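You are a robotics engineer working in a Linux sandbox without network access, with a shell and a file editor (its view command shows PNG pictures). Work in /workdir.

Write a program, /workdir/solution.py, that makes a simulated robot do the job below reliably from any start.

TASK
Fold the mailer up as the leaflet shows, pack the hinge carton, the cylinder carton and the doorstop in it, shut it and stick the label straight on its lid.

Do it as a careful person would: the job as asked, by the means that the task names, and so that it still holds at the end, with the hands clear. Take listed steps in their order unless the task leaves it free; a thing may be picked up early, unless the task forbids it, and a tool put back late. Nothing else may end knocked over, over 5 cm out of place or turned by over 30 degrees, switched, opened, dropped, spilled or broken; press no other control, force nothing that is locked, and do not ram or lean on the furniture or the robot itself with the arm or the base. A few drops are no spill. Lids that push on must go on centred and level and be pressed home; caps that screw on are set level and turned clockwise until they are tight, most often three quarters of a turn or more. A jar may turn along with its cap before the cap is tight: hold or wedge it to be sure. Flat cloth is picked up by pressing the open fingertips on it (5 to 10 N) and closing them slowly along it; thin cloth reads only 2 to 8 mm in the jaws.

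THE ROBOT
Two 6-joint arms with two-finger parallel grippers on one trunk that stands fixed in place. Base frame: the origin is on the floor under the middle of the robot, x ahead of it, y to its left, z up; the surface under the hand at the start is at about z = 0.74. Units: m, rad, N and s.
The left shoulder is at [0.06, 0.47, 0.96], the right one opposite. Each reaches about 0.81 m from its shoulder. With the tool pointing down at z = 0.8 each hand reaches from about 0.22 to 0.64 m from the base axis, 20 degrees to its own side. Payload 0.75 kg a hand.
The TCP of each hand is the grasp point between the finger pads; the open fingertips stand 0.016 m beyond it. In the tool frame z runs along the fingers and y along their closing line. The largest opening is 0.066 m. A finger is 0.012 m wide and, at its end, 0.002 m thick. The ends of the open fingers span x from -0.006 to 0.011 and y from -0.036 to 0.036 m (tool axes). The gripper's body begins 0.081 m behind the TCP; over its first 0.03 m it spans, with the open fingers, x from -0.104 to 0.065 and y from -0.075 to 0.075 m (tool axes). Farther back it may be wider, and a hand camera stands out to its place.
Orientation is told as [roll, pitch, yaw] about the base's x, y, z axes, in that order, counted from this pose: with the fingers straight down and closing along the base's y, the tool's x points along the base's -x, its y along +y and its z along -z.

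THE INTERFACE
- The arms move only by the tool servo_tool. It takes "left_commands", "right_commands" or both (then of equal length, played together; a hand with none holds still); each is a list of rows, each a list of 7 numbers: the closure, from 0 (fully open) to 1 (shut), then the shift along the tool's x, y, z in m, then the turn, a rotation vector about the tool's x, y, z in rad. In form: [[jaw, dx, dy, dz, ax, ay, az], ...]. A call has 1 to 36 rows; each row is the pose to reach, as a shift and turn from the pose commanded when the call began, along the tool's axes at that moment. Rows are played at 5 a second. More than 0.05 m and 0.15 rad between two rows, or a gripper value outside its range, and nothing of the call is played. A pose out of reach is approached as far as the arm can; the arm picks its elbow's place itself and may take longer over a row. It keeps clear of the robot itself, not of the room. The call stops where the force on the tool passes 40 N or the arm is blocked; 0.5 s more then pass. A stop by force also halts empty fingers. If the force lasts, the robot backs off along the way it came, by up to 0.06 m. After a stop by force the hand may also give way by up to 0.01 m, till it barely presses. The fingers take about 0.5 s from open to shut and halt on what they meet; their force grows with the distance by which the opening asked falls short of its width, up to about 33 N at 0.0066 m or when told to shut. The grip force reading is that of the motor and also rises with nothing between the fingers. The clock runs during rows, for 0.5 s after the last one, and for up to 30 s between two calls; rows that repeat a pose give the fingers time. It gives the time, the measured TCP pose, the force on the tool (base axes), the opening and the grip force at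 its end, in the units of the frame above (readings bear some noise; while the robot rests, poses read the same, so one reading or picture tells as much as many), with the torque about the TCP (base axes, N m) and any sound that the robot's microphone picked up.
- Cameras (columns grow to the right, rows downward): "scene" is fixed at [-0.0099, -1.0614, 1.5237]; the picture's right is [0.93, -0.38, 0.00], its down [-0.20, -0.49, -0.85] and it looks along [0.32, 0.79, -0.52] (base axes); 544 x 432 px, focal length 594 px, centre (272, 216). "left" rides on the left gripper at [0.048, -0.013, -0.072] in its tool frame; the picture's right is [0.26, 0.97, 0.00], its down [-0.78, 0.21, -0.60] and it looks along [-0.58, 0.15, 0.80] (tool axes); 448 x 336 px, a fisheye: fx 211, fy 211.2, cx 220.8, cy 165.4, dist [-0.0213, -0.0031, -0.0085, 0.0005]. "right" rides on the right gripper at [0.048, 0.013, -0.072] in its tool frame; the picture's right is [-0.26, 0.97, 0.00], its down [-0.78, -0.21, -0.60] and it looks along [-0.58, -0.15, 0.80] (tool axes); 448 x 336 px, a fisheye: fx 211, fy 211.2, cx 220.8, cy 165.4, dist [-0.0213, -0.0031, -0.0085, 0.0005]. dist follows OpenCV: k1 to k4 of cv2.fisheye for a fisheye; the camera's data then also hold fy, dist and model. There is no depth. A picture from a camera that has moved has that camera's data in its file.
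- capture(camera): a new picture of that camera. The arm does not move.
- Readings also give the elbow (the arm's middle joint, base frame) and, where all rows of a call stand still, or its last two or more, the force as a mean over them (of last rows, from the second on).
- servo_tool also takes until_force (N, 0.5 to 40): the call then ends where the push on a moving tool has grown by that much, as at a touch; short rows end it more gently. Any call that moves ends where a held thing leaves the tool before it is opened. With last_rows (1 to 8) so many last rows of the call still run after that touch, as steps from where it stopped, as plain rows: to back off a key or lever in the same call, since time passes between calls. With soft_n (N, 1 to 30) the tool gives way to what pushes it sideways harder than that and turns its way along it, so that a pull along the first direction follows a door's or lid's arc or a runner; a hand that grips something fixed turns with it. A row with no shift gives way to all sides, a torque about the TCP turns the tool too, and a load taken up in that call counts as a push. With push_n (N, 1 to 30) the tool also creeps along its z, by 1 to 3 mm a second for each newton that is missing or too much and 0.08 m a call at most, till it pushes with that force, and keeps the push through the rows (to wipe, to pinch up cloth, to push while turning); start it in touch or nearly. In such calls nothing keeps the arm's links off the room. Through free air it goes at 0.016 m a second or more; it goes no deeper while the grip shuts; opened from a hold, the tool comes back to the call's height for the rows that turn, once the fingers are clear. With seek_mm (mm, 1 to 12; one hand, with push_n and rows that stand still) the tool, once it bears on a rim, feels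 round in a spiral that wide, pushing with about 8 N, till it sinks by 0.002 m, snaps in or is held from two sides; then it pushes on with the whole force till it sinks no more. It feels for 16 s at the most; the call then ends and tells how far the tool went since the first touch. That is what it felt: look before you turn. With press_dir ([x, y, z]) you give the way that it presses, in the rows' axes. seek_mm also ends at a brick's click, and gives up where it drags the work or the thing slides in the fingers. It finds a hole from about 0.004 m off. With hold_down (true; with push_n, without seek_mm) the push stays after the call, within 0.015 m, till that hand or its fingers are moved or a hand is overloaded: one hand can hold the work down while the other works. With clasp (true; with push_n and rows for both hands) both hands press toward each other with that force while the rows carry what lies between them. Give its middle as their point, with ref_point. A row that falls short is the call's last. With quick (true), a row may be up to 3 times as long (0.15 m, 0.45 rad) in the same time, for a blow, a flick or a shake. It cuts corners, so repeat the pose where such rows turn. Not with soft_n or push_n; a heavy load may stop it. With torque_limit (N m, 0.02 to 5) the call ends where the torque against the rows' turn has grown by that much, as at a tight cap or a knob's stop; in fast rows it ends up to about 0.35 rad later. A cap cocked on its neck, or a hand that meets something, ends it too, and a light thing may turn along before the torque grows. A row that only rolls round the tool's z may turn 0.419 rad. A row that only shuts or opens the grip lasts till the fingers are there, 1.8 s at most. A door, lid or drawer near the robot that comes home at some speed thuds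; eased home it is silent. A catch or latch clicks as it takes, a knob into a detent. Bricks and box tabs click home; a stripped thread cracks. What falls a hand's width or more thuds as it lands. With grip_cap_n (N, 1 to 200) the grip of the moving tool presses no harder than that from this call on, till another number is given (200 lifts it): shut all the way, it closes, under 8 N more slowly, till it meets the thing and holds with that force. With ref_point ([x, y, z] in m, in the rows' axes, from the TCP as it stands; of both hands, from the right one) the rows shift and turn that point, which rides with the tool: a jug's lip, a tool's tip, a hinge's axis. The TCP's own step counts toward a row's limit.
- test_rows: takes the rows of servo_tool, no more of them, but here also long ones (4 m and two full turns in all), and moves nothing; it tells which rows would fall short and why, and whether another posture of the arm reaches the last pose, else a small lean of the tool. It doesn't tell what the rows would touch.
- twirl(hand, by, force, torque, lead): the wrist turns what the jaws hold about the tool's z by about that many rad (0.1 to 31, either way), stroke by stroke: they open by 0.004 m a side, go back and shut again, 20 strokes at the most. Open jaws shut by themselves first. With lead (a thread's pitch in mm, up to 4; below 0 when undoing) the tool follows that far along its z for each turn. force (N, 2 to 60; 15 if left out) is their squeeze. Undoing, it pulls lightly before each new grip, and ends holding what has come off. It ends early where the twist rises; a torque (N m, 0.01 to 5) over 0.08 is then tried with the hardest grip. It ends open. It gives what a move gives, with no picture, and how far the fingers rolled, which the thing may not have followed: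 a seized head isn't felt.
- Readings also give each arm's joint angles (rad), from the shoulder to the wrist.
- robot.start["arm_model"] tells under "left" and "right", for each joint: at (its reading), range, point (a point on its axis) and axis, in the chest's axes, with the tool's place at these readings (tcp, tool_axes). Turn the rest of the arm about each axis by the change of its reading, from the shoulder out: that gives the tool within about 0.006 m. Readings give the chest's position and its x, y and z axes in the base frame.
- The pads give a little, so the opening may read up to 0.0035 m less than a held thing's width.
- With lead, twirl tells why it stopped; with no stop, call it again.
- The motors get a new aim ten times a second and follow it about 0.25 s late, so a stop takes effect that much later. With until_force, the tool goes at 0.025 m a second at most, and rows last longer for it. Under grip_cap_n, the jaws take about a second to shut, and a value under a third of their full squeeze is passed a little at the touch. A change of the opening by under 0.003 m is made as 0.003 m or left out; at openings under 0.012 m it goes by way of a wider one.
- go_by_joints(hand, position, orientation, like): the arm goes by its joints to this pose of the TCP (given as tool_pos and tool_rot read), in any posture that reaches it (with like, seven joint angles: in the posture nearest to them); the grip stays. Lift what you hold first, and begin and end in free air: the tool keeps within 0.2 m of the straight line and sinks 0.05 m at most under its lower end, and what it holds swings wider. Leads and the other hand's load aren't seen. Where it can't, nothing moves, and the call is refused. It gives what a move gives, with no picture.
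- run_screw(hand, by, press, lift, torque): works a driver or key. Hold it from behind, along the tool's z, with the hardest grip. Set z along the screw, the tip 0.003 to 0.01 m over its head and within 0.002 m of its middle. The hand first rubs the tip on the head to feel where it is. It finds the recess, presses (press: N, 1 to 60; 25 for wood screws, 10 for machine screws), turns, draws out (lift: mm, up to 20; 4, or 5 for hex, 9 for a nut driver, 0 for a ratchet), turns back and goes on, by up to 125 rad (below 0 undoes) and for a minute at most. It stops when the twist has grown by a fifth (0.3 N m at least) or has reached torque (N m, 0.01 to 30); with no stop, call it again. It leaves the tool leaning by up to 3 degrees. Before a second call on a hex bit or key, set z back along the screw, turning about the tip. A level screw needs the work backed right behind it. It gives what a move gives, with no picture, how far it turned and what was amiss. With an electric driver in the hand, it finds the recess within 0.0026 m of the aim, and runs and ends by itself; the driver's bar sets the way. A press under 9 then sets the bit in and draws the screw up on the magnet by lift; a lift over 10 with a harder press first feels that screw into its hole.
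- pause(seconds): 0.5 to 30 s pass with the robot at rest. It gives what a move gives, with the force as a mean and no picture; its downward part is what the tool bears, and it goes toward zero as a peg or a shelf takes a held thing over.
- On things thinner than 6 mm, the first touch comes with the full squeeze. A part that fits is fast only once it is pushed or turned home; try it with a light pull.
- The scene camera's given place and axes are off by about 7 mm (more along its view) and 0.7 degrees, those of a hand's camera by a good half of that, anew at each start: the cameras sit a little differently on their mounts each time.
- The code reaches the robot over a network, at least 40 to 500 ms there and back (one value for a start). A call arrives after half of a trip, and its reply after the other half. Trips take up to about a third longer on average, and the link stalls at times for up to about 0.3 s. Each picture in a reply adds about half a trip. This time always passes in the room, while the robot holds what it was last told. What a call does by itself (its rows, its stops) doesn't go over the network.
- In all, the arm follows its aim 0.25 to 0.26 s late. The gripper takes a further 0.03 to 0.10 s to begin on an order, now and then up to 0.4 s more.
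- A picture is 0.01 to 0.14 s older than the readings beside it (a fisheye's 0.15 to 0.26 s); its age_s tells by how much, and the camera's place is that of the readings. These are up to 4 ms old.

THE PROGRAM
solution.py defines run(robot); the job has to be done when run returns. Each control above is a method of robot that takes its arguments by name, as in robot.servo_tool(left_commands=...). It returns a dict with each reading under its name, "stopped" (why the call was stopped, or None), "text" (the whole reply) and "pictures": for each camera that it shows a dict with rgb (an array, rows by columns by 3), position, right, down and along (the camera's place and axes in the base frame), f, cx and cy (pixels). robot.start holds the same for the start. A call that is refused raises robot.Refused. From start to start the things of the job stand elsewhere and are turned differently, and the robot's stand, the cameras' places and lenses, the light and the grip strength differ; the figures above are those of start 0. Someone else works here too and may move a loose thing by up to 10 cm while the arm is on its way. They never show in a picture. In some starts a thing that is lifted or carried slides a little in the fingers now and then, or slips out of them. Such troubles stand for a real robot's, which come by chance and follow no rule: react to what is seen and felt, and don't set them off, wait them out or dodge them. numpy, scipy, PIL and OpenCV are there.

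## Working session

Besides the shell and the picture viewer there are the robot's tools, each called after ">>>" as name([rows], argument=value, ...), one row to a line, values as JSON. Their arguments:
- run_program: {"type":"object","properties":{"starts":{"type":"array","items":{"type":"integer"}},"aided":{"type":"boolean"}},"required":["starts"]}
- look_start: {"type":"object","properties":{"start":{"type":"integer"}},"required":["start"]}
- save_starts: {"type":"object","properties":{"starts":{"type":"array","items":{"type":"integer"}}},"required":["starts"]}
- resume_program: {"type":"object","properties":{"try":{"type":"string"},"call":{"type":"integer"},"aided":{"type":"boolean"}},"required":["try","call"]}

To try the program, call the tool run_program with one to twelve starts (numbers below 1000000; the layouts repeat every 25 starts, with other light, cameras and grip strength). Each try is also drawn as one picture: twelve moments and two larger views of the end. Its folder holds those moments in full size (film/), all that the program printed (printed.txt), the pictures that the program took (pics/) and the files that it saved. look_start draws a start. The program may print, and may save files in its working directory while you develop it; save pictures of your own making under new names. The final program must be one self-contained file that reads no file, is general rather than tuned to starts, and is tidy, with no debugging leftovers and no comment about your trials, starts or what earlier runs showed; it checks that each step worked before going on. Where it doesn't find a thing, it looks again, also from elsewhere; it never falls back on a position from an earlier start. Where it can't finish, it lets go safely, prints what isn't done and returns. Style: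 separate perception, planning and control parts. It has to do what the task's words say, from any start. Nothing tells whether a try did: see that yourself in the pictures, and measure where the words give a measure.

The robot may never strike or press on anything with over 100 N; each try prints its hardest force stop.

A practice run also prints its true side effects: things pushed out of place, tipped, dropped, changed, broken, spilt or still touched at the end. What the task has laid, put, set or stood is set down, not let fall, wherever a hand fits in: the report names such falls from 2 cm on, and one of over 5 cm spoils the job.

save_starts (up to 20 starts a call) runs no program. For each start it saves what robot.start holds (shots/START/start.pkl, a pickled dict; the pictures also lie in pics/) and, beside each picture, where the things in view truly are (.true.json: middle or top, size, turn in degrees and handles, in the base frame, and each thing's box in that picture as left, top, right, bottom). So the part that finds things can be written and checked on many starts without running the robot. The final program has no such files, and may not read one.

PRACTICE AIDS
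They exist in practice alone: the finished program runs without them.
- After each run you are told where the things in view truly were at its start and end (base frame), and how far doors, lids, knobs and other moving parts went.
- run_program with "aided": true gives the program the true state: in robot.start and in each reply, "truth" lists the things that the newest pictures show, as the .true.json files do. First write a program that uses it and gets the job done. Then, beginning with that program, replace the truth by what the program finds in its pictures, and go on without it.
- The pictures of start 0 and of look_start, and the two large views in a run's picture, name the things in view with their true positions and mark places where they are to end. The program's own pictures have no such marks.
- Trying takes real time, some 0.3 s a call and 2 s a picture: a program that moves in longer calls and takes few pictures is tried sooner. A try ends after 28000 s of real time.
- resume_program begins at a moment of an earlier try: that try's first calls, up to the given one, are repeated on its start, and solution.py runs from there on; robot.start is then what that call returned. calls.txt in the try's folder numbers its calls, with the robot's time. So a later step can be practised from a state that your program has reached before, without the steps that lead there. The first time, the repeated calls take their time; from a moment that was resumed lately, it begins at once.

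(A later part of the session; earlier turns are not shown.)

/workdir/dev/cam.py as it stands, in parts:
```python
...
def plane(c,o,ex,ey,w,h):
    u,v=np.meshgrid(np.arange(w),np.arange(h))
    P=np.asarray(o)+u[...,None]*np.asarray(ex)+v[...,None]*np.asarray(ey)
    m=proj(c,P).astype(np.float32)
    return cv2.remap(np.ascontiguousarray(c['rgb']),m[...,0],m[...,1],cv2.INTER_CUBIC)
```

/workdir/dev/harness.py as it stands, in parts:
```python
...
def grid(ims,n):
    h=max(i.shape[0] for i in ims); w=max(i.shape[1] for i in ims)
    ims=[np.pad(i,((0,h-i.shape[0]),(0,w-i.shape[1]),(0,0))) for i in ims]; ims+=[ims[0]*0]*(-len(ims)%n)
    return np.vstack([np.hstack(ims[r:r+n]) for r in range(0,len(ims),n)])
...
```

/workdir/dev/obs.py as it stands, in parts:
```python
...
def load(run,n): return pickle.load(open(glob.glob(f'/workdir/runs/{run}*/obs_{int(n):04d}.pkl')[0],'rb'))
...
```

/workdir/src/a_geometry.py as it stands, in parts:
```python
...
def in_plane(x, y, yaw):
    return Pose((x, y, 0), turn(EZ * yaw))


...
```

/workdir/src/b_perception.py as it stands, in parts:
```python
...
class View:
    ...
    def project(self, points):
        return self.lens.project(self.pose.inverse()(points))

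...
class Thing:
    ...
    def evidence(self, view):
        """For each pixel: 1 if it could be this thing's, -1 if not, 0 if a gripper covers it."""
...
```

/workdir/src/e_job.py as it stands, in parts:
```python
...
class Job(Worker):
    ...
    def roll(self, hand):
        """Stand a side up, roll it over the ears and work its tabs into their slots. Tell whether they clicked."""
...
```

View /tmp/o.png

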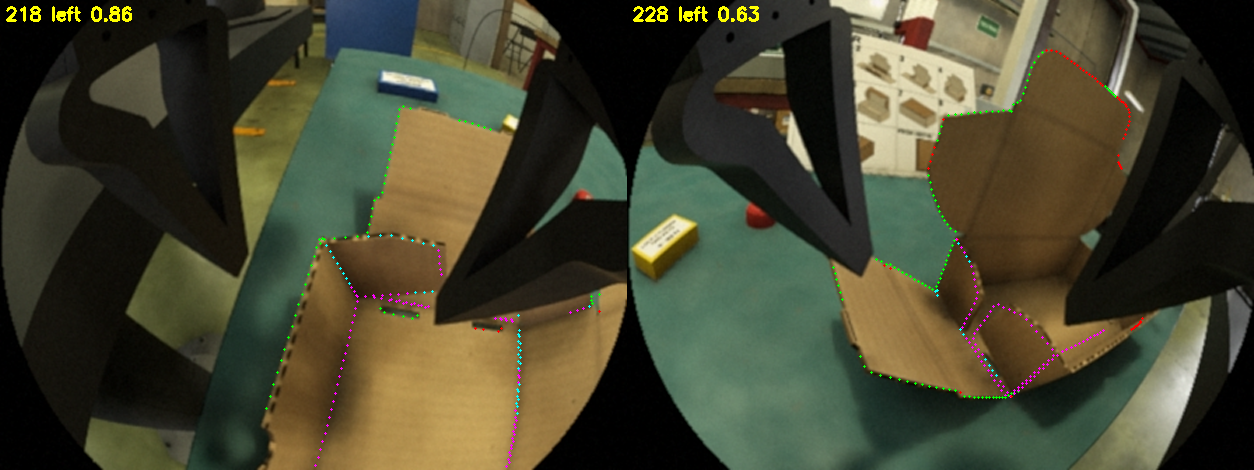

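```bash
cd /workdir/runs; sed -n '/^== 2/,$p' 071_start23/log.txt | cut -c1-220; echo; echo ------; sed -n '/^== 2/,/^== 3/p' 071_start10/log.txt | cut -c1-220
```

```text
== 2 fold the front wall call 89 t=191 real 196
  [93] drag:329<prepare:313 lr 0.85 0.90 [308.  71.   1.] d[ 2. -2. -1.] b=65 LbE=3
    95 drag:334<prepare:313 lr at[  1. 165.   4.] off[ 1. -0.  5.] o64.8 Fz18
    96 drag:335<prepare:313 lr at[ 51. 222.   4.] off[-1. -5.  4.] o63.8 Fz12
  [99] drag:340<prepare:313 lr 0.82 0.76 [354. 124.  -0.] d[ 2. -2. -1.] b=65/61 lid=2 LbE=3 Lw=-0/-7!
  fit doorstop 0.93 [332. 454.   0.] d[ 7. -3.  0.] z0.75 t0
    107 pick:265<clear_way:303 l at[-21. 330.   6.] off[ 1. -0.  1.] o36.1 Fz9
    108 pick:266<clear_way:303 l at[-24. 330.  39.] off[-2. -0. -1.] o36.1 Fz-7
    112 put:281<park:294 l at[-99. 361.   6.] off[ 0. -0.  1.] o36.1 Fz17
    113 put:283<park:294 l at[-99. 361.   6.] off[ 0. -0. -1.] o45.1 Fz-8
    114 put:284<park:294 l at[-99. 359.  64.] off[-1. -2. -1.] o45.1 Fz-7
  [117] hold_down:372<fold_wall:399 r 0.88 [356. 123.  -0.] d[ 4. -3. -1.] b=65/61 lid=2 LbE=3? Lw=-0/-7!
    118 hold_down:373<fold_wall:399 r at[  -1. -182.   13.] off[-1.  0.  1.] o66.0 Fz3
    119 hold_down:374<fold_wall:399 r at[   1. -181.    3.] off[1. 1. 8.] o65.7 Fz11
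    felt right 0.4
    120 hold_down:376<fold_wall:399 r at[   2. -180.    3.] off[ 2.  2. 10.] o65.8 Fz16
  [122] fold_wall:401<attempt:173 l 0.86 [356. 127.   0.] d[ 2. -2. -1.] b=65/61 lid=2? LbE=4?
    123 prise:384<fold_wall:403 l at[-94. 131.  12.] off[1. 1. 0.] o63.6 Fz5
    124 prise:385<fold_wall:403 l at[-95. 130.   5.] off[0. 9. 2.] o66.0 Fz26
    125 prise:386<fold_wall:403 l at[-94. 128.   3.] off[1. 4. 5.] o61.2 Fz25
    126 prise:387<fold_wall:403 l at[-94. 128.   3.] off[1. 5. 5.] o56.3 Fz2
    127 prise:388<fold_wall:403 l at[-94. 125.  20.] off[1. 6. 5.] o56.3 Fz3
  [129] prise:391<fold_wall:403 l 0.80 [357. 126.   0.] d[ 3. -4. -1.] b=62 LfE=5/0 LbE=5?
    131 prise:385<fold_wall:403 l at[-93. 125.   9.] off[2. 4. 6.] o66.0 Fz2
    132 prise:386<fold_wall:403 l at[-94. 127.   5.] off[1. 3. 6.] o66.0 Fz2
    133 prise:387<fold_wall:403 l at[-93. 127.   4.] off[2. 4. 6.] o57.2 Fz3
    134 prise:388<fold_wall:403 l at[-95. 122.  20.] off[0. 3. 5.] o57.0 Fz3
  [136] prise:391<fold_wall:403 l 0.83 [357. 127.   0.] d[ 3. -3. -1.] b=61 LfE=4/0 LbE=5?
    138 prise:385<fold_wall:403 l at[-93. 124.   8.] off[2. 2. 5.] o65.8 Fz3
    139 prise:386<fold_wall:403 l at[-94. 126.   3.] off[1. 3. 5.] o65.8 Fz2
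    140 prise:387<fold_wall:403 l at[-94. 126.   3.] off[1. 3. 5.] o56.4 Fz3
    141 prise:388<fold_wall:403 l at[-95. 122.  18.] off[-0.  3.  4.] o55.9 Fz3
  [143] prise:391<fold_wall:403 l 0.83 [357. 126.   1.] d[ 3. -3. -0.] b=60 LfE=5/1 LbE=6?
    149 fold_wall:408<attempt:173 l at[-95. 143.  15.] off[-0.  5.  1.] o30.4 Fz4
    151 fold_wall:410<attempt:173 l at[-41. 121.  36.] off[-0.  0.  1.] o5.5 Fz2
    154 fold_wall:414<attempt:173 r at[  -2. -183.   77.] off[ 2.  2. 14.] o66.0 Fz-6
  [160] fold_wall:402<attempt:173 lr 0.84 0.72 [352. 126.   1.] d[ 1. -2. -1.] f=-4/-0 b=61 LfE=-15/0! Lw=-0/-7!
== 2 fold the front wall AGAIN call 160 t=323 real 330
  [163] hold_down:372<fold_wall:399 r 0.90 [354. 125.   2.] d[ 3. -3. -0.] f=-3/-0 b=61 LfE=-15/0! Lw=-0/-7!
    164 hold_down:373<fold_wall:399 r at[   4. -208.   27.] off[ 4.  3. 14.] o66.0 Fz3
    165 hold_down:374<fold_wall:399 r at[   3. -210.    9.] off[ 3.  2. 14.] o66.0 Fz4
    felt right -4.0
    166 hold_down:376<fold_wall:399 r at[   2. -210.    5.] off[ 3.  2. 12.] o66.0 Fz-3
  [168] fold_wall:401<attempt:173 l 0.73 [354. 125.   1.] d[ 3. -3. -1.] f=-3/0 b=61 LfE=-14/0!
    169 prise:384<fold_wall:403 l at[-97. 134.  14.] off[-2.  3.  2.] o65.6 Fz4
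    170 prise:385<fold_wall:403 l at[-99. 131.   5.] off[-4.  9.  2.] o66.0 Fz24
    171 prise:386<fold_wall:403 l at[-97. 128.   3.] off[-2.  4.  5.] o64.2 Fz16
    172 prise:387<fold_wall:403 l at[-96. 124.   3.] off[-1.  0.  4.] o57.4 Fz19
    173 prise:388<fold_wall:403 l at[-96. 120.  18.] off[-1.  1.  4.] o56.7 Fz12
  [175] prise:391<fold_wall:403 l 0.85 [353. 121.   1.] d[ 3. -2. -1.] f=-3/-0 b=59 LfE=4/0
    177 prise:385<fold_wall:403 l at[-98. 131.   5.] off[-4.  9.  2.] o66.1 Fz26
    178 prise:386<fold_wall:403 l at[-96. 126.   3.] off[-1.  3.  5.] o64.2 Fz16
    179 prise:387<fold_wall:403 l at[-95. 122.   3.] off[-0. -2.  5.] o57.0 Fz14
    180 prise:388<fold_wall:403 l at[-95. 117.  18.] off[ 0. -1.  3.] o55.8 Fz10
  [182] prise:391<fold_wall:403 l 0.86 [354. 115.   1.] d[ 4. -2. -1.] f=-2 b=59 LfE=9 LbE=2?
    188 fold_wall:408<attempt:173 l at[-96. 142.  14.] off[-1.  4. -1.] o29.6 Fz3
    190 fold_wall:410<attempt:173 l at[-42. 120.  33.] off[-1. -1. -1.] o6.0 Fz2
    193 fold_wall:414<attempt:173 r at[   3. -199.   74.] off[ 1.  3. 11.] o66.0 Fz-5
  [199] fold_wall:402<attempt:173 lr 0.80 0.79 [362.  86.   4.] d[ 1. -3. -1.] f=17/1! b=58 LfE=-0/9! Lw=-0/-7!
== end FAILED at fold the front wall call 199 t=408 real 398

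------
== 2 fold the front wall call 98 t=172 real 181
  [102] drag:329<prepare:313 lr 0.81 0.77 [305.  56.   1.] d[1. 1. 0.] b=60
    104 drag:334<prepare:313 lr at[  1. 165.   4.] off[1. 0. 5.] o65.0 Fz17
    105 drag:335<prepare:313 lr at[ 79. 219.   5.] off[ 1. -6.  6.] o64.2 Fz12
  [108] drag:340<prepare:313 lr 0.83 0.82 [372. 108.  -1.] d[1. 1. 0.] b=60/53!
  [111] hold_down:372<fold_wall:399 r 0.89 [373. 107.  -1.] d[2. 0. 0.] b=60/53!
    112 hold_down:373<fold_wall:399 r at[   0. -213.   18.] off[ 0. -1.  5.] o65.9 Fz3
    113 hold_down:374<fold_wall:399 r at[   0. -212.    2.] off[ 0. -0.  6.] o65.9 Fz11
    felt right 1.1
    114 hold_down:376<fold_wall:399 r at[   1. -211.    4.] off[ 1.  1. 10.] o65.9 Fz17
  [116] fold_wall:401<attempt:173 l 0.88 [374. 111.  -0.] d[2. 2. 1.] b=56/53 lid=-4?
    117 prise:384<fold_wall:403 l at[-95. 130.  14.] off[ 0. -0.  2.] o64.6 Fz4
    118 prise:385<fold_wall:403 l at[-94. 127.   6.] off[1. 5. 3.] o65.9 Fz21
    119 prise:386<fold_wall:403 l at[-94. 127.   3.] off[1. 4. 5.] o65.7 Fz23
    120 prise:387<fold_wall:403 l at[-94. 125.   2.] off[1. 2. 5.] o61.4 Fz22
    121 prise:388<fold_wall:403 l at[-93. 123.  18.] off[2. 4. 4.] o57.6 Fz11
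  [123] prise:391<fold_wall:403 l 0.82 [374. 112.  -0.] d[1. 2. 1.] b=56/53 lid=-4? LfE=11
    127 fold_wall:408<attempt:173 l at[-95. 139.  16.] off[1. 1. 0.] o29.8 Fz4
  [129] stopped in row 16 (left hand): the held thing left the tool; the commanded pose is now the measured one
  [130] stopped in row 2 (left hand): the held thing left the tool; the commanded pose is now the measured one
    130 fold_wall:410<attempt:173 r at[   1. -210.    4.] off[0. 0. 0.] o65.9 Fz1
    130 fold_wall:410<attempt:173 l at[-70. 123.  40.] off[ 1. -0.  1.] o6.3 Fz-0
Setback: a move was refused: row 1 steps farther than a row can; nothing moved.
    132 let_go:76<fold_wall:402 l at[-70. 124.  40.] off[-0.  0. -0.] o22.4 Fz-1
    134 let_go:76<fold_wall:402 r at[   1. -209.    5.] off[1. 1. 0.] o65.9 Fz0
  [141] fold_wall:402<attempt:173 lr 0.82 0.85 [385. 114.  -3.] d[ 0.  1. -0.] f=25 b=54 lid=-4/-0 LfE=16
== 2 fold the front wall AGAIN call 141 t=249 real 265
  fit doorstop 0.94 [418. 401.   0.] d[ 1.  0. -0.] z0.75 t0
    149 pick:265<clear_way:303 l at[ 16. 289.   2.] off[-0.  0. -3.] o36.3 Fz7
    150 pick:266<clear_way:303 l at[ 15. 289.  36.] off[-1.  1. -4.] o36.3 Fz-6
    156 put:281<park:294 l at[ 90. 346.   4.] off[ 0.  0. -0.] o36.3 Fz4
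    157 put:283<park:294 l at[ 88. 345.   5.] off[-2. -1. -2.] o45.2 Fz-3
  [161] hold_down:372<fold_wall:399 r 0.79 [386. 114.  -3.] d[ 1.  1. -0.] f=24 b=54 lid=-4/-0 LfE=16
    162 hold_down:373<fold_wall:399 r at[   2. -211.   15.] off[1. 1. 2.] o65.9 Fz3
    163 hold_down:374<fold_wall:399 r at[   1. -211.    4.] off[1. 1. 8.] o65.9 Fz16
    felt right -0.6
    164 hold_down:376<fold_wall:399 r at[   1. -211.    3.] off[ 1.  1. 10.] o65.9 Fz20
  [166] fold_wall:401<attempt:173 l 0.84 [386. 115.  -3.] d[ 1.  2. -0.] f=25 b=54 lid=-3? LfE=16
    170 fold_wall:408<attempt:173 l at[-94. 139.  18.] off[1. 0. 0.] o30.2 Fz6
  [171] stopped in row 11 (left hand): the held thing left the tool; the commanded pose is now the measured one
    172 fold_wall:409<attempt:173 r at[   2. -210.    3.] off[ 2.  3. 10.] o65.9 Fz16
    172 fold_wall:409<attempt:173 l at[-95. 116.  22.] off[0. 0. 0.] o5.1 Fz0
    173 fold_wall:410<attempt:173 l at[-43. 125.  32.] off[-2.  4. -2.] o6.3 Fz5
    176 fold_wall:414<attempt:173 r at[   1. -214.   60.] off[ 0. -0. -4.] o65.9 Fz-4
  [182] fold_wall:402<attempt:173 lr 0.81 0.85 [391. 116.  -4.] d[1. 1. 1.] f=64/66 b=54/51 lid=-4/0 LfE=3
== 3 fold the left front ear call 182 t=325 real 337
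```

```bash
cd /workdir/runs; sed -n '/^== 6/,/^== 7/p' 071_start10/log.txt | cut -c1-220; echo; echo ------; sed -n '/^== 16/,$p' 071_start21/log.txt | cut -c1-220; grep -h "label [01]" 071_start13/log.txt 071_start10/log.txt
```

```text
== 6 fold the right back ear call 235 t=435 real 440
  [238] hold_down:372<fold_ear:421 l 0.89 [397. 119.  -4.] d[3. 2. 1.] f=50 b=45 lid=-2 LfE=88/84 LbE=86 RfE=90/84
    239 hold_down:373<fold_ear:421 l at[  0. 200.  16.] off[0. 0. 3.] o64.0 Fz3
    240 hold_down:374<fold_ear:421 l at[ -0. 200.   3.] off[0. 0. 4.] o64.8 Fz15
    felt left 0.2
    241 hold_down:376<fold_ear:421 l at[  1. 200.   3.] off[ 1. -0.  6.] o65.0 Fz18
  [242] fold_ear:422<attempt:173 r 0.77 [395. 118.  -5.] d[-0.  1.  0.] f=50 b=45 lid=-2 LfE=88/84 LbE=85 RfE=90/84
    247 fold_ear:430<attempt:173 l at[  3. 201.  67.] off[ 1.  0. -0.] o64.0 Fz-5
  [254] fold_ear:426<attempt:173 lr 0.75 0.78 [398. 118.  -4.] d[ 0.  2. -0.] f=49 b=45 lid=-3/0 LfE=89/84 LbE=86 RfE=89/84 RbE=72/84!
== 6 fold the right back ear AGAIN call 254 t=478 real 480
  [257] hold_down:372<fold_ear:421 l 0.88 [400. 117.  -4.] d[ 2.  1. -0.] f=50 b=45 lid=-3/0 LfE=88/84 LbE=86 RfE=89/84 RbE=72/84!
    258 hold_down:373<fold_ear:421 l at[  1. 200.  11.] off[ 1. -0. -2.] o64.0 Fz4
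    259 hold_down:374<fold_ear:421 l at[  1. 200.   3.] off[1. 0. 4.] o64.8 Fz22
    felt left 0.6
    260 hold_down:376<fold_ear:421 l at[  2. 200.   4.] off[2. 0. 6.] o64.8 Fz24
  [261] fold_ear:422<attempt:173 r 0.80 [399. 118.  -4.] d[ 1.  2. -0.] f=49 b=45/43 lid=-3/0 LfE=88/84 LbE=84 RfE=89/84 RbE=72/84!
    266 fold_ear:430<attempt:173 l at[  1. 200.  67.] off[-0.  0. -0.] o64.0 Fz-6
  [273] fold_ear:426<attempt:173 lr 0.74 0.80 [398. 118.  -4.] d[ 0.  1. -0.] f=49 b=45 lid=-3/0 LfE=89/84 LbE=85 RfE=89/84 RbE=89
== 7 roll the left side call 273 t=522 real 513

------
== 16 stick the label on call 467 t=906 real 913
  fit label 0.90 [ 456. -384.    6.] d[10.  8.  0.] z0.815 t0
  [477] lay_label:635<stick_label:661 r 0.78 [377.  -3.   0.] d[4. 7. 1.]
  label 0.03 [-25.   -0.1  12.6] true ([0.385, -0.034, 0.873], -90.0, 49) ([0.373, -0.01, 0.741], -91.0)
  label 0.24 [-29.7   7.2  60.2] true ([0.385, -0.033, 0.873], -90.0, 49) ([0.373, -0.01, 0.741], -91.0)
  label 0.17 [-22.8  -1.3 -50. ] true ([0.385, -0.033, 0.873], -90.0, 49) ([0.373, -0.01, 0.741], -91.0)
Setback, trying to stick the label on: the label is not in the hand.
    487 let_go:76<attempt:177 r at[ -3. -22. 154.] off[-0.  1. -1.] o16.1 Fz1
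== 16 stick the label on AGAIN call 488 t=936 real 940
  [494] find_label_on_lid:652<stick_label:657 lr 0.93 0.81 [378.  -6.  -0.] d[5. 4. 1.]
  label 0.08 [-22.  -28.4  17.5] true ([0.298, -0.148, 0.873], -143.0, 89) ([0.373, -0.01, 0.741], -91.0)
  fit label 0.14 [ 456. -384.    6.] d[62. 30. 40.] z0.838 t49
  fit label 0.75 [ 383. -261.  -26.] d[35. 48. 86.] z0.944 t91
  [508] lay_label:635<stick_label:661 r 0.76 [378.  -3.   0.] d[5. 7. 1.]
  label 0.71 [ -8.8 -11.  -24.5] true ([0.383, -0.054, 0.877], -112.0, 49) ([0.373, -0.01, 0.741], -91.0)
    513 lay_label:643<stick_label:661 r at[-17. -16.  76.] off[2. 1. 4.] o0.2 Fz5
    516 lay_label:646<stick_label:661 l at[ 51. -22.  66.] off[ 1. -2. 12.] o0.0 Fz13
    518 lay_label:648<stick_label:661 l at[ 50. -19. 101.] off[ 0.  1. -2.] o0.0 Fz-4
  [524] find_label_on_lid:652<stick_label:662 lr 0.84 0.82 [378.  -5.  -0.] d[5. 4. 1.]
  label 0.93 [  6.9 -26.2  -1.9] true ([0.38, -0.035, 0.804], -94.0, 2) ([0.373, -0.009, 0.741], -91.0)
    528 stick_label:671<attempt:173 r at[  7. -24.  66.] off[1. 2. 5.] o8.0 Fz9
    531 stick_label:671<attempt:173 r at[  8. -24.  65.] off[1. 2. 5.] o42.0 Fz12
    534 stick_label:671<attempt:173 r at[-13. -24.  65.] off[-0.  2.  4.] o8.7 Fz9
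    537 stick_label:671<attempt:173 r at[-25. -24.  64.] off[0. 1. 3.] o42.6 Fz6
    540 stick_label:671<attempt:173 r at[ 36. -26.  66.] off[1. 1. 5.] o42.8 Fz14
    543 stick_label:671<attempt:173 r at[ 36. -26.  66.] off[2. 1. 6.] o8.9 Fz13
  [550] find_label_on_lid:652<stick_label:673 lr 0.85 0.84 [378.  -5.  -0.] d[5. 4. 1.]
  label 0.92 [  7.2 -26.4  -2.2] true ([0.38, -0.035, 0.804], -94.0, 2) ([0.373, -0.009, 0.741], -91.0)
== end complete call 550 t=1028 real 1042
  fit label 0.83 [ 531. -293.  -13.] d[ 1.  2. -1.] z0.815 t0
  fit label 0.91 [ 531. -293.  -13.] d[ 1.  2. -1.] z0.815 t0
  label 0.86 [-1.6 -2.2  7.2] true ([0.386, -0.02, 0.88], -89.0, 55) ([0.368, -0.001, 0.741], -90.0)
  label 0.95 [ -1.2 -14.   -2.9] true ([0.368, -0.017, 0.805], -95.0, 4) ([0.369, -0.003, 0.741], -90.0)
  label 0.92 [ -0.6 -14.7  -4.4] true ([0.368, -0.017, 0.804], -95.0, 2) ([0.369, -0.003, 0.741], -90.0)
  fit label 0.93 [ 398. -299.  -10.] d[2. 2. 0.] z0.815 t0
  fit label 0.93 [ 399. -297.  -10.] d[3. 4. 0.] z0.815 t0
  label 0.92 [-4.4 -1.3  0.9] true ([0.378, -0.01, 0.876], -93.0, 49) ([0.371, 0.014, 0.741], -93.0)
  label 0.94 [  0.4 -22.9   0.6] true ([0.371, -0.01, 0.804], -93.0, 2) ([0.37, 0.012, 0.741], -93.0)
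  label 0.93 [  0.7 -22.9  -0.4] true ([0.37, -0.01, 0.804], -93.0, 2) ([0.37, 0.012, 0.741], -93.0)
```

```bash
cd /workdir/runs; sed -n '118,156p' 071_start23/calls.txt | cut -c1-150; sed -n '/class Logged/,/^def /p' ../dev/harness.py
```

```text
118 239.1 s servo_tool
119 240.7 s servo_tool
120 241.8 s servo_tool
121 244.6 s servo_tool
122 244.9 s capture
123 246.5 s servo_tool
124 248.3 s servo_tool
125 249.3 s servo_tool
126 251.2 s servo_tool
127 253.2 s servo_tool
128 255.2 s servo_tool
129 255.5 s capture
130 258.1 s servo_tool
131 260.3 s servo_tool
132 261.3 s servo_tool
133 263.3 s servo_tool
134 265.3 s servo_tool
135 267.3 s servo_tool
136 267.6 s capture
137 270.2 s servo_tool
138 272.4 s servo_tool
139 273.4 s servo_tool
140 275.2 s servo_tool
141 277.3 s servo_tool
142 279.3 s servo_tool
143 279.6 s capture
144 284.1 s servo_tool
145 285.3 s servo_tool
146 286.5 s servo_tool
147 287.7 s servo_tool
148 288.9 s servo_tool
149 290.7 s servo_tool
150 293.7 s servo_tool
151 301.7 s servo_tool
152 306.3 s servo_tool
153 308.5 s servo_tool
154 309.9 s servo_tool
155 314.7 s servo_tool
156 316.0 s pause
class Logged:
    def __init__(s,robot,n=0): s._r=robot; s.n=n; s.start=robot.start; s.Refused=robot.Refused; s.truth={}; s.fresh={}; s.time=0; s._note(robot.start)
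    def _note(s,r):
        s.time=r.get('time_s',s.time)
        t=r.get('truth')
        if t and r.get('pictures'):
            for x in (t['things'] if isinstance(t,dict) else t): s.truth[short(x['name'])]=x; s.fresh[short(x['name'])]=x
    def __getattr__(s,k):
        if k.startswith('_'): raise AttributeError(k)
        f=getattr(s._r,k)
        def g(**kw):
            try: r=f(**kw)
            finally: s.n+=1
            s._note(r)
            for l in r['text'].splitlines():
                if not any(w in l for w in('_tool_','_force','_mean force','_torque','_opening','joint angles','_elbow','chest ','time_s','allow a turn','stops so far')) and l!='taken': print(f'  [{s.n}]',l[:260])
            return r
        return g
    def angles(s):
        f,s.fresh=s.fresh,{}
        m=f.get('mailer')
        for w,sg in(('back',1),('front',-1)):
            e=f.get('left '+w+' ear') or f.get('right '+w+' ear')
            if m and e and w not in f and abs(e['now'])<8:
                d=turn(-EZ*(m['yaw']+90)*DEG)@(np.array(e['centre'])-m['centre']); a=np.arctan2(d[2],sg*d[0]-.0615)/DEG
                if abs(a)>4: f[w+'~']={'now':a}
        return (f"mailer {m['centre']} {m['yaw']+90} t{m['tilt']} " if m else '')+' '.join(f"{k.replace('right ','R').replace('left ','L')}={v['now']:.0f}" for k,v in f.items() if 'now' in v and abs(v['now'])>.6)
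def save(obj,rig,name):
```

```bash
cd /workdir; sed -n '/^class Plan/,/^def find_leaflet/p' src/b_perception.py; ls runs/071_start21/label_* runs/071_start13/label_* runs/071_start10/label_*
```

```text
class Plan:
    """What several views show of one level, seen from above."""

    CELL, CORNER, SIZE = 4 * MM, np.array([-0.25, -0.85]), (330, 426)

    def __init__(self, views, evidence, z=TABLE_Z):
        self.votes = sum(top_view(view, evidence(view), self.CORNER, self.SIZE, self.CELL, z) for view in views)

    def at(self, points):
        return sample(self.votes, ((points[..., :2] - self.CORNER) / self.CELL)[..., ::-1])

    def match(self, outlines, band, yaws, allowed):
        """The place (x, y, yaw) where a shape fits best, and the share of it that fits.
        `band` is how far to each side of its edge counts; `allowed(x, y)` limits the search."""
        reach = int(band / self.CELL)
        half = int(np.linalg.norm(np.vstack(outlines)[:, :2], axis=1).max() / self.CELL) + reach + 1
        brush, votes = np.ones((2 * reach + 1,) * 2), self.votes.clip(-1, 1).astype(np.float32)
        best = (None, -np.inf)
        for yaw in yaws:
            shape = np.zeros((2 * half + 1,) * 2, np.uint8)
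            for outline in outlines:
                cells = (outline @ turn(EZ * yaw).T)[:, 1::-1] / self.CELL + half
                cv2.fillConvexPoly(shape, np.round(cells * 8).astype(np.int32), 1, shift=3)
            edge = cv2.dilate(shape, brush) - cv2.erode(shape, brush)
            pattern = ((2.0 * shape - 1) * edge + 0.3 * shape).astype(np.float32)
            score = cv2.matchTemplate(votes, pattern, cv2.TM_CCORR) / np.abs(pattern).sum()
            xs, ys = (self.CORNER[k] + (np.arange(score.shape[k]) + half) * self.CELL for k in (0, 1))
            score = np.where(allowed(xs[:, None], ys[None]), score, -1.0)
            i, j = np.unravel_index(score.argmax(), score.shape)
            if score[i, j] > best[1]:
                best = (np.array([xs[i], ys[j], yaw]), score[i, j])
        return best


def within(point, radius):
    return lambda x, y: np.hypot(x - point[0], y - point[1]) < radius


def match_blank(views, yaws, allowed):
    plan = Plan(views, lambda view: (view.card * 1.0 - view.table) * ~view.hidden)
    return plan.match([panel.corners for panel in PANELS.values()], 0.028, yaws, allowed)


def climb(score, middle, spread, rounds=8, count=50):
    """The best values near `middle`, by drawing ever closer round the best tries so far."""
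    random = np.random.default_rng(0)
    tries, scores = np.array([middle], float), np.array([score(middle)])
    for _ in range(rounds):
        fresh = middle + random.standard_normal((count, len(middle))) * spread
        tries, scores = np.vstack([tries, fresh]), np.r_[scores, [score(values) for values in fresh]]
        order = np.argsort(-scores)[:8]
        tries, scores = tries[order], scores[order]
        middle, spread = tries[:4].mean(0), np.maximum(tries.std(0) * 1.2, spread * 0.45)
    return tries[0]


def rectangle(x, y, z=0):
    return block(x, y, (z,))[[0, 1, 3, 2]]


def fill(view, shapes, step=1):
    """The pixels that some convex shapes cover, in a picture thinned to every `step`-th pixel."""
    mask = np.zeros(view.tone[::step, ::step].shape, np.uint8)
    for points in shapes:
        pixels = np.round(view.project(points).clip(-3000, 3000) / step * 16).astype(np.int32)
        cv2.fillConvexPoly(mask, cv2.convexHull(pixels), 1, shift=4)
    return mask


class Thing:
    """A loose thing with a white or printed top, known by its size (mm) and its colour."""

    def __init__(self, name, size, colour, level=0.0, taper=None):
        self.name, self.size, self.colour, self.level = name, np.array(size) * MM, colour, level
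        self.round, self.place = taper is not None, None
        x, y, z = np.array(size) / (2, 2, 1)
        if self.round:
            ring = np.array([turn(EZ * a) @ EX for a in np.arange(16) * np.pi / 8]) * x * MM
            self.foot, top = ring, ring * taper
        else:
            self.foot = top = rectangle((-x, x), (-y, y))
        self.points = np.vstack([self.foot, top + EZ * z * MM])

    @property
    def pose(self):
        return on_table(*self.place).shifted(EZ * self.level)

    def evidence(self, view):
        """For each pixel: 1 if it could be this thing's, -1 if not, 0 if a gripper covers it."""
        own = COLOURS[self.colour](view)
        paper = view.white | (view.cream & (self.colour != "white"))
        paper = cv2.morphologyEx((own | paper).astype(np.uint8), cv2.MORPH_CLOSE, np.ones((7, 7)))
        outlines, _ = cv2.findContours(paper, cv2.RETR_EXTERNAL, cv2.CHAIN_APPROX_SIMPLE)
        cv2.drawContours(paper, [line for line in outlines if cv2.contourArea(line) < 15000], -1, 1, cv2.FILLED)
        return np.where(paper > 0, 1.0, -1.0 * ~view.covered).astype(np.float32)

    def find(self, views, allowed):
        """Search the views; return the share of the thing that fits at the best place."""
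        z = TABLE_Z + self.level + self.size[2]
        colour = Plan(views, lambda view: COLOURS[self.colour](view) - 0.5 * view.table, z)
        colour.votes = gaussian_filter(colour.votes.clip(0, 1), 5)

        def likely(x, y):
            return allowed(x, y) & (colour.at(np.stack(np.broadcast_arrays(x, y), -1)) > 0.03)

        yaws = [0.0] if self.round else np.arange(-90, 90, 10) * DEG
        place, share = Plan(views, self.evidence, z).match([self.foot], 0.012, yaws, likely)
        return self.fit(views, place) if share > 0 else 0.0

    def match(self, views, plane, place):
        """The place (x, y, yaw) in a plane where the outline fits the views best, and the share of it that fits."""
        rim = self.points + unit(self.points * (1, 1, 0)) * 8 * MM
        centre = (plane @ in_plane(*place)).p

        def remoteness(view):
            way = view.pose.p - centre
            return np.linalg.norm(way) * (4 + 1 / max(way @ plane.R[:, 2], 0.01))

        views = [view for view in views if sample(1.0 - view.covered, view.project(centre[None]))[0] > 0.5]
        views = sorted(views, key=remoteness)[:3]
        images = [self.evidence(view) for view in views]

        def share(place):
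            pose, total, area = plane @ in_plane(*place), 0.0, 1.0
            for view, image in zip(views, images):
                inner, outer = fill(view, [pose(self.points)]), fill(view, [pose(rim)])
                for mask, weight in ((inner, 2), (outer, -1)):
                    total += weight * cv2.mean(image, mask)[0] * cv2.countNonZero(mask)
                area += (0.85 * cv2.mean(np.abs(image), outer)[0] + 0.15) * cv2.countNonZero(outer)
            return total / area

        place = climb(share, place, np.array([5 * MM, 5 * MM, 0 if self.round else 7 * DEG]), 7, 30)
        return place, share(place)

    def fit(self, views, place):
        """Match the outline from a rough place; keep the result if enough of it fits."""
        place, share = self.match(views, Pose(EZ * (TABLE_Z + self.level)), place)
        if share > 0.5:
            self.place = place
        return share


COLOURS = {"blue": lambda view: ((view.yellowness < view.table_yellowness - 0.09) & (view.redness < -0.04)
                                 & (view.bright > 40) & ~view.covered),
           "yellow": lambda view: (view.yellowness - 1.5 * np.abs(view.redness) > 0.24) & (view.bright > 90),
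           "red": lambda view: (view.redness > 0.27) & (view.yellowness < 0.25) & (view.bright > 60),
           "white": lambda view: view.white}

LEAFLET_FOOT = rectangle((0, 24), (-212, 212))


def find_leaflet(views):
runs/071_start10/label_0542.pkl
runs/071_start10/label_0556.pkl
runs/071_start10/label_0582.pkl
runs/071_start13/label_0493.pkl
runs/071_start13/label_0506.pkl
runs/071_start13/label_0532.pkl
runs/071_start21/label_0480.pkl
runs/071_start21/label_0483.pkl
runs/071_start21/label_0486.pkl
runs/071_start21/label_0494.pkl
runs/071_start21/label_0511.pkl
runs/071_start21/label_0524.pkl
runs/071_start21/label_0550.pkl
```

```bash
cd /workdir; cat > dev/labs.py <<'E'
"""dev: show label fits. labs.py run:n ..."""
import sys; sys.path.insert(0,'/workdir/dev')
from job import *
ims=[]
for a in sys.argv[1:]:
    run,n=a.split(':'); views,s,plane,p=pickle.load(open(glob.glob(f'/workdir/runs/{run}*/label_{int(n):04d}.pkl')[0],'rb'))
    for v in views[:1]:
        im=cv2.resize(v.rgb[...,::-1].copy(),None,fx=1.4,fy=1.4); ev=s.evidence(v)
        e=cv2.resize(((ev+1)*127).astype(np.uint8),None,fx=1.4,fy=1.4); e=cv2.cvtColor(e,cv2.COLOR_GRAY2BGR)
        for pl,c in ((np.zeros(3),(255,0,0)),(p,(0,0,255))):
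            P=s.foot; P=np.vstack([np.linspace(a,b,8) for a,b in zip(P,np.roll(P,-1,0))])
            q=np.round(v.project((plane@in_plane(*pl))(P))*1.4).astype(np.int32)
            for i in (im,e): cv2.polylines(i,[q],True,c,1)
        ims+=[im,e]
cv2.imwrite('/tmp/o.png',cv2.resize(grid(ims,4),None,fx=.7,fy=.7,interpolation=cv2.INTER_AREA))
E
python dev/labs.py 071_start21:480 071_start21:483 071_start13:493 071_start10:542; sed -n '/^class View/,/^class Edges/p' src/b_perception.py
```

```text
class View:
    """A picture, with the best estimate of where its camera stood."""

    def __init__(self, name, data, joints, grippers):
        self.name, self.joints, self.grippers = name, joints, grippers
        self.lens = Lens(data)
        axes = np.column_stack([data["right"], data["down"], data["along"]])
        self.told = Pose(data["position"], Rotation.from_matrix(axes).as_matrix())
        self.pose = self.told
        self.rgb = np.asarray(data["rgb"], np.float32)
        r, g, b = (gaussian_filter(self.rgb[..., k], 0.6) for k in range(3))
        self.tone, self.blue = r - 0.65 * g, b
        self.bright = np.maximum(np.maximum(r, g), b)
        self.redness, self.yellowness = (r - g) / (r + g + 8), (g - b) / (g + b + 8)
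        self.card = ((self.redness > -0.04) & (self.redness < 0.25) & (r > 45)
                     & (self.redness + self.yellowness > 0.13))
        self.table = (self.redness < -0.08) & (self.yellowness > -0.1) & (self.yellowness < 0.2)
        self.table_yellowness = np.median(np.r_[self.yellowness[self.table], 0.03])
        lit = np.clip(np.median(np.r_[self.bright[self.table], 130]) * 1.1, 120, 215)
        self.white = (np.abs(self.redness) < 0.06) & (np.abs(self.yellowness) < 0.09) & (self.bright > lit)
        self.cream = ((np.abs(self.redness) < 0.045) & (np.abs(self.redness + self.yellowness - 0.08) < 0.09)
                      & (self.bright > lit))
        self.hidden = self.covered = self.bright < 16

    def project(self, points):
        return self.lens.project(self.pose.inverse()(points))

    def rays(self, pixels):
        return self.lens.rays(pixels) @ self.pose.R.T

    def at_height(self, pixels, z):
        rays = self.rays(pixels)
        return self.pose.p + rays * (z - self.pose.p[2]) / np.minimum(rays[..., 2:], -1e-3)

    def hide_grippers(self, tips):
        """Mask what the grippers cover, given the poses of their fingertips."""
        cover = np.zeros(self.tone.shape, np.uint8)
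        for hand, tip in tips.items():
            parts = gripper_parts(self.grippers[hand])
            for part in parts[:4] if hand == self.name else parts:
                points = self.pose.inverse()(tip(part))
                if hand != self.name and points[:, 2].min() < 0.01:
                    continue
                shares = np.linspace(0, 1, 5)[:, None, None, None]
                points = (points[:, None] * shares + points[None] * (1 - shares)).reshape(-1, 3)
                pixels = self.lens.project(points[points[:, 2] > -0.01]).clip(-2000, 2000)
                if len(pixels) > 2:
                    cv2.fillConvexPoly(cover, cv2.convexHull(pixels.astype(np.int32)), 1)
        cover = cv2.dilate(cover, np.ones((9, 9))) > 0
        grey = (np.abs(self.redness) < 0.07) & (np.abs(self.redness + self.yellowness) < 0.12)
        body = (grey & (self.bright < 110)) | (self.bright < 16)
        body |= cover & ~self.table & ((self.bright < 85) | ~self.card)
        body = cv2.morphologyEx(body.astype(np.uint8), cv2.MORPH_OPEN, np.ones((4, 4)))
        self.hidden = cv2.dilate(body, np.ones((3, 3))) > 0
        self.covered = self.hidden & (cover | (self.bright < 16))

    def seen(self, pixels):
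        return sample(self.hidden.astype(np.float32), pixels, 1.0) < 0.2

    def overlap(self, shapes):
        """How many pixels within some shapes show card, less those that show something else."""
        inside = (fill(self, shapes, 3) > 0) & ~self.hidden[::3, ::3]
        return 9.0 * (np.count_nonzero(inside & self.card[::3, ::3])
                      - np.count_nonzero(inside & (self.table[::3, ::3] | self.white[::3, ::3])))


class Rim:
    """Points spaced along the outlines of all panels and slots of the flat blank."""

    STEP = 5 * MM

    def __init__(self):
        names, points, outward = [], [], []
        for name, panel in PANELS.items():
            corners = panel.corners
            lines = list(zip(corners, np.roll(corners, -1, 0)))
            if name == "floor":
                for sx in (1, -1):
                    for sy in (1, -1):
                        a, b, c, d = (np.array([sx * x, sy * y, 0]) * MM + EZ * CARD / 2
                                      for x, y in ((20, 93), (45, 93), (45, 98), (20, 98)))
                        lines += [(b, a), (a, d), (c, b)] if sx * sy > 0 else [(a, b), (d, a), (b, c)]
            for a, b in lines:
                count = max(1, int(np.linalg.norm(b - a) / self.STEP))
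                for share in (np.arange(count) + 0.5) / count:
                    point = a + (b - a) * share
                    notch = point[0] < -0.124 and abs(point[1]) < 0.014
                    tab = abs(point[1]) > 0.232 and 0.017 < abs(point[0]) < 0.046
                    if not notch and not tab:
                        names.append(name)
                        points.append(point)
                        outward.append(np.cross(unit(b - a), EZ))
        self.row = np.array([list(PANELS).index(name) for name in names])
        self.points, self.outward = np.array(points), np.array(outward)
        self.moved_by = np.array([[hinge in carried_by(name) for hinge in HINGES] for name in names])
        self.slot = (self.row == 0) & (np.abs(self.points[:, 0]) < 0.05) & (np.abs(self.points[:, 1]) < 0.1)


RIM = Rim()


class Edges:[ WARN:0@0.430] global loadsave.cpp:1063 imwrite_ Unsupported depth image for selected encoder is fallbacked to CV_8U.
```

View /tmp/o.png

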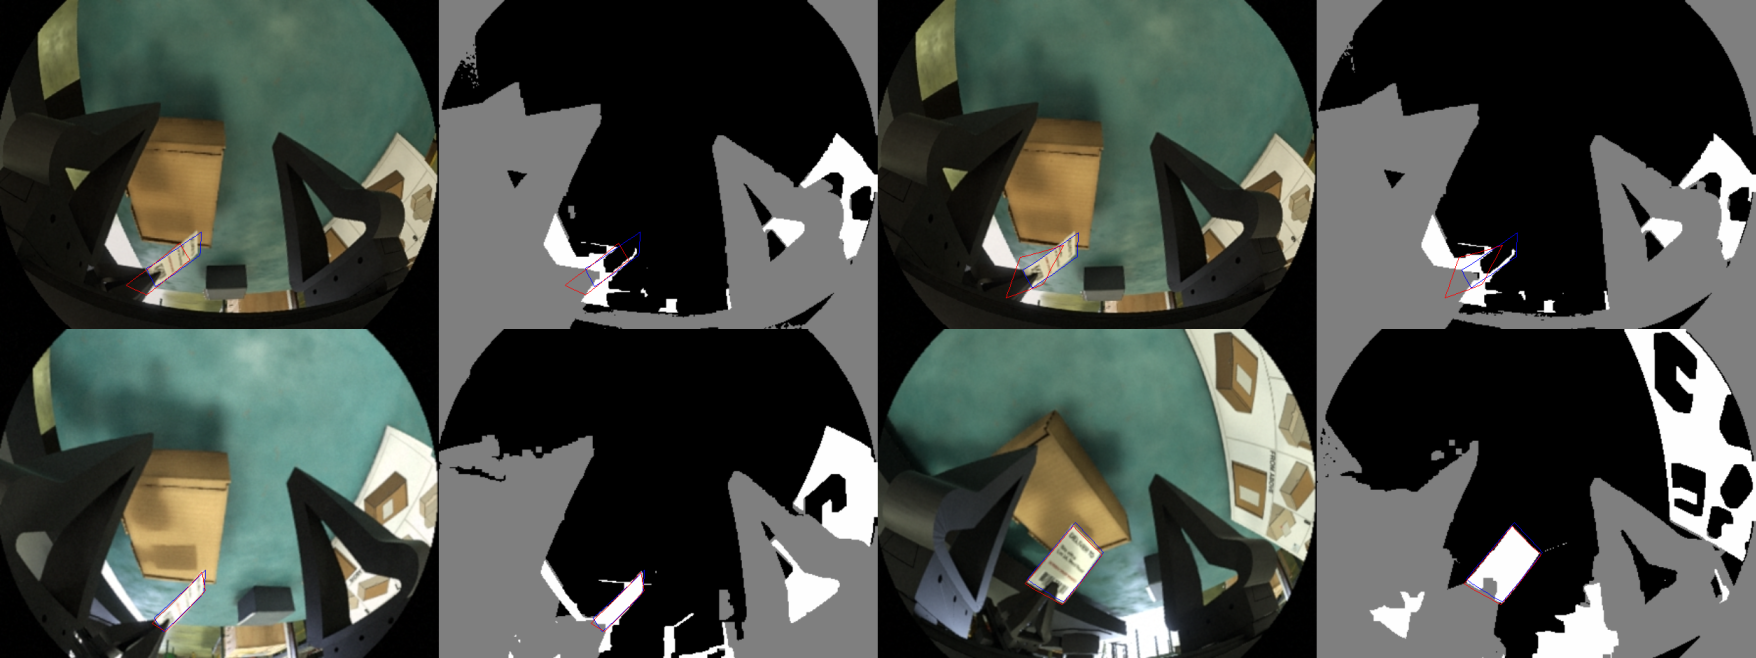

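```bash
cd /workdir/runs; for r in 070_start* 071_start*; do echo "# $r"; awk '/^== 1 /,/^== 3 /' $r/log.txt | grep -E "^==|prise" | sed -E 's/<fold_wall:[0-9]+//; s/d\[[^]]*\]//' | awk '/^==/{printf "%s %s\n",$2,$5; next} /^    /{ if(n%5==0||1){sub(/^ +[0-9]+ prise:/,""); printf "%s | ", $0}; next} {match($0,/[LR][fb]E=[^ ]*/); s=$0; o=""; while(match(s,/[LR][fb]E=[^ ]*/)){o=o" "substr(s,RSTART,RLENGTH); s=substr(s,RSTART+RLENGTH)}; print "=>",o}' | sed -E 's/at\[ *(-?[0-9]+)\. +(-?[0-9]+)\. +(-?[0-9]+)\.\]/\2,\3/g; s/off\[ *(-?[0-9]+)\. +(-?[0-9]+)\. +(-?[0-9]+)\.\]/(\2,\3)/g; s/3[0-9][0-9] ([lr]) /\1/g'; done
```

```text
# 070_start0
1 back
r-130,16 (1,2) o65.9 Fz3 | r-126,6 (-4,2) o65.9 Fz11 | r-124,4 (-1,9) o65.9 Fz18 | r-124,3 (-1,8) o64.3 Fz21 | r-119,18 (-1,6) o59.0 Fz12 | =>  RbE=8
2 front
l132,14 (2,2) o64.2 Fz3 | l123,4 (2,1) o64.6 Fz7 | l124,1 (1,5) o64.6 Fz11 | l123,1 (-0,5) o64.5 Fz16 | l120,17 (1,6) o60.8 Fz13 | =>  LfE=10/14
3 left
# 070_start13
1 back
l130,16 (-1,2) o65.9 Fz4 | l123,6 (1,2) o65.9 Fz4 | l121,4 (-2,9) o65.9 Fz16 | l122,2 (-1,7) o64.2 Fz18 | l118,19 (-1,8) o61.0 Fz9 | =>  LbE=10
2 front
r-132,13 (-2,1) o65.9 Fz3 | r-121,5 (0,2) o65.9 Fz5 | r-122,2 (2,8) o65.9 Fz13 | r-122,1 (1,8) o64.8 Fz15 | r-119,17 (-0,7) o59.9 Fz9 | =>  LbE=-5 RfE=11
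3 left
# 070_start21
1 back
l132,14 (1,1) o65.2 Fz3 | l123,6 (1,2) o65.4 Fz7 | l122,3 (-2,9) o65.7 Fz15 | l122,3 (-2,9) o65.9 Fz15 | l119,18 (-0,8) o59.3 Fz10 | =>  LbE=10
2 front
l131,13 (0,1) o64.8 Fz4 | l128,4 (7,1) o65.9 Fz15 | l127,2 (3,5) o63.1 Fz19 | l125,2 (2,5) o59.9 Fz22 | l121,17 (3,4) o56.4 Fz11 | =>  LfE=11
3 left
# 070_start9
1 back
end fold
# 071_start10
1 back
l131,15 (0,2) o65.5 Fz3 | l124,7 (2,3) o65.9 Fz6 | l124,3 (0,8) o65.9 Fz19 | l123,3 (-0,7) o63.3 Fz16 | l120,18 (1,7) o59.3 Fz9 | =>  LbE=9
2 front
l130,14 (-0,2) o64.6 Fz4 | l127,6 (5,3) o65.9 Fz21 | l127,3 (4,5) o65.7 Fz23 | l125,2 (2,5) o61.4 Fz22 | l123,18 (4,4) o57.6 Fz11 | =>  LfE=11
2 front
3 left
# 071_start13
1 back
l131,17 (-0,4) o65.9 Fz4 | l123,6 (1,2) o65.9 Fz2 | l122,4 (-2,9) o65.9 Fz14 | l122,4 (-1,8) o64.4 Fz16 | l116,20 (-3,9) o62.3 Fz10 | =>  LbE=10
2 front
l132,13 (1,1) o65.0 Fz4 | l130,6 (8,3) o65.9 Fz21 | l127,3 (4,6) o62.1 Fz23 | l126,3 (2,5) o58.7 Fz24 | l121,19 (2,5) o57.8 Fz14 | =>  LfE=10
3 left
# 071_start21
1 back
l132,14 (1,1) o65.4 Fz2 | l123,6 (1,2) o65.7 Fz6 | l122,4 (-1,9) o65.9 Fz17 | l122,3 (-1,9) o65.9 Fz16 | l117,19 (-2,9) o61.9 Fz14 | =>  LbE=10
2 front
l131,14 (-0,2) o64.8 Fz3 | l126,6 (5,3) o65.9 Fz18 | l127,2 (3,5) o65.9 Fz22 | l124,3 (1,6) o61.6 Fz20 | l122,18 (3,5) o56.6 Fz13 | =>  LfE=11
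3 left
# 071_start23
1 back
l132,15 (1,2) o66.0 Fz4 | l128,6 (6,2) o66.0 Fz12 | l125,3 (2,7) o66.0 Fz20 | l125,3 (1,7) o61.4 Fz20 | l119,19 (0,7) o59.8 Fz11 | =>  LbE=9
2 front
l131,12 (1,0) o63.6 Fz5 | l130,5 (9,2) o66.0 Fz26 | l128,3 (4,5) o61.2 Fz25 | l128,3 (5,5) o56.3 Fz2 | l125,20 (6,5) o56.3 Fz3 | =>  LfE=5/0 LbE=5?
l125,9 (4,6) o66.0 Fz2 | l127,5 (3,6) o66.0 Fz2 | l127,4 (4,6) o57.2 Fz3 | l122,20 (3,5) o57.0 Fz3 | =>  LfE=4/0 LbE=5?
l124,8 (2,5) o65.8 Fz3 | l126,3 (3,5) o65.8 Fz2 | l126,3 (3,5) o56.4 Fz3 | l122,18 (3,4) o55.9 Fz3 | =>  LfE=5/1 LbE=6?
2 front
l134,14 (3,2) o65.6 Fz4 | l131,5 (9,2) o66.0 Fz24 | l128,3 (4,5) o64.2 Fz16 | l124,3 (0,4) o57.4 Fz19 | l120,18 (1,4) o56.7 Fz12 | =>  LfE=4/0
l131,5 (9,2) o66.1 Fz26 | l126,3 (3,5) o64.2 Fz16 | l122,3 (-2,5) o57.0 Fz14 | l117,18 (-1,3) o55.8 Fz10 | =>  LfE=9 LbE=2?
end fold
# 071_start4
1 back
l131,14 (1,1) o65.5 Fz4 | l124,6 (2,1) o65.9 Fz5 | l123,3 (0,7) o65.9 Fz16 | l123,3 (-0,7) o65.9 Fz15 | l121,18 (2,6) o59.2 Fz9 | =>  LbE=9
2 front
l132,12 (1,0) o65.9 Fz3 | l126,4 (5,1) o65.9 Fz11 | l125,2 (2,4) o65.9 Fz17 | l124,1 (1,4) o62.5 Fz20 | l121,17 (2,4) o58.8 Fz10 | =>  LfE=10
3 left
# 071_start9
1 back
r-131,15 (-0,1) o65.9 Fz3 | r-123,6 (-1,2) o65.9 Fz4 | r-122,4 (1,9) o65.9 Fz16 | r-123,3 (1,8) o64.5 Fz15 | r-119,18 (-0,7) o60.5 Fz9 | =>  RbE=9
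2 front
l131,14 (0,1) o65.6 Fz2 | l124,3 (2,0) o65.9 Fz4 | l122,1 (-1,6) o65.9 Fz13 | l123,1 (-0,5) o64.0 Fz16 | l120,17 (1,5) o60.8 Fz11 | =>  LfE=11 RbE=-7
3 left
```

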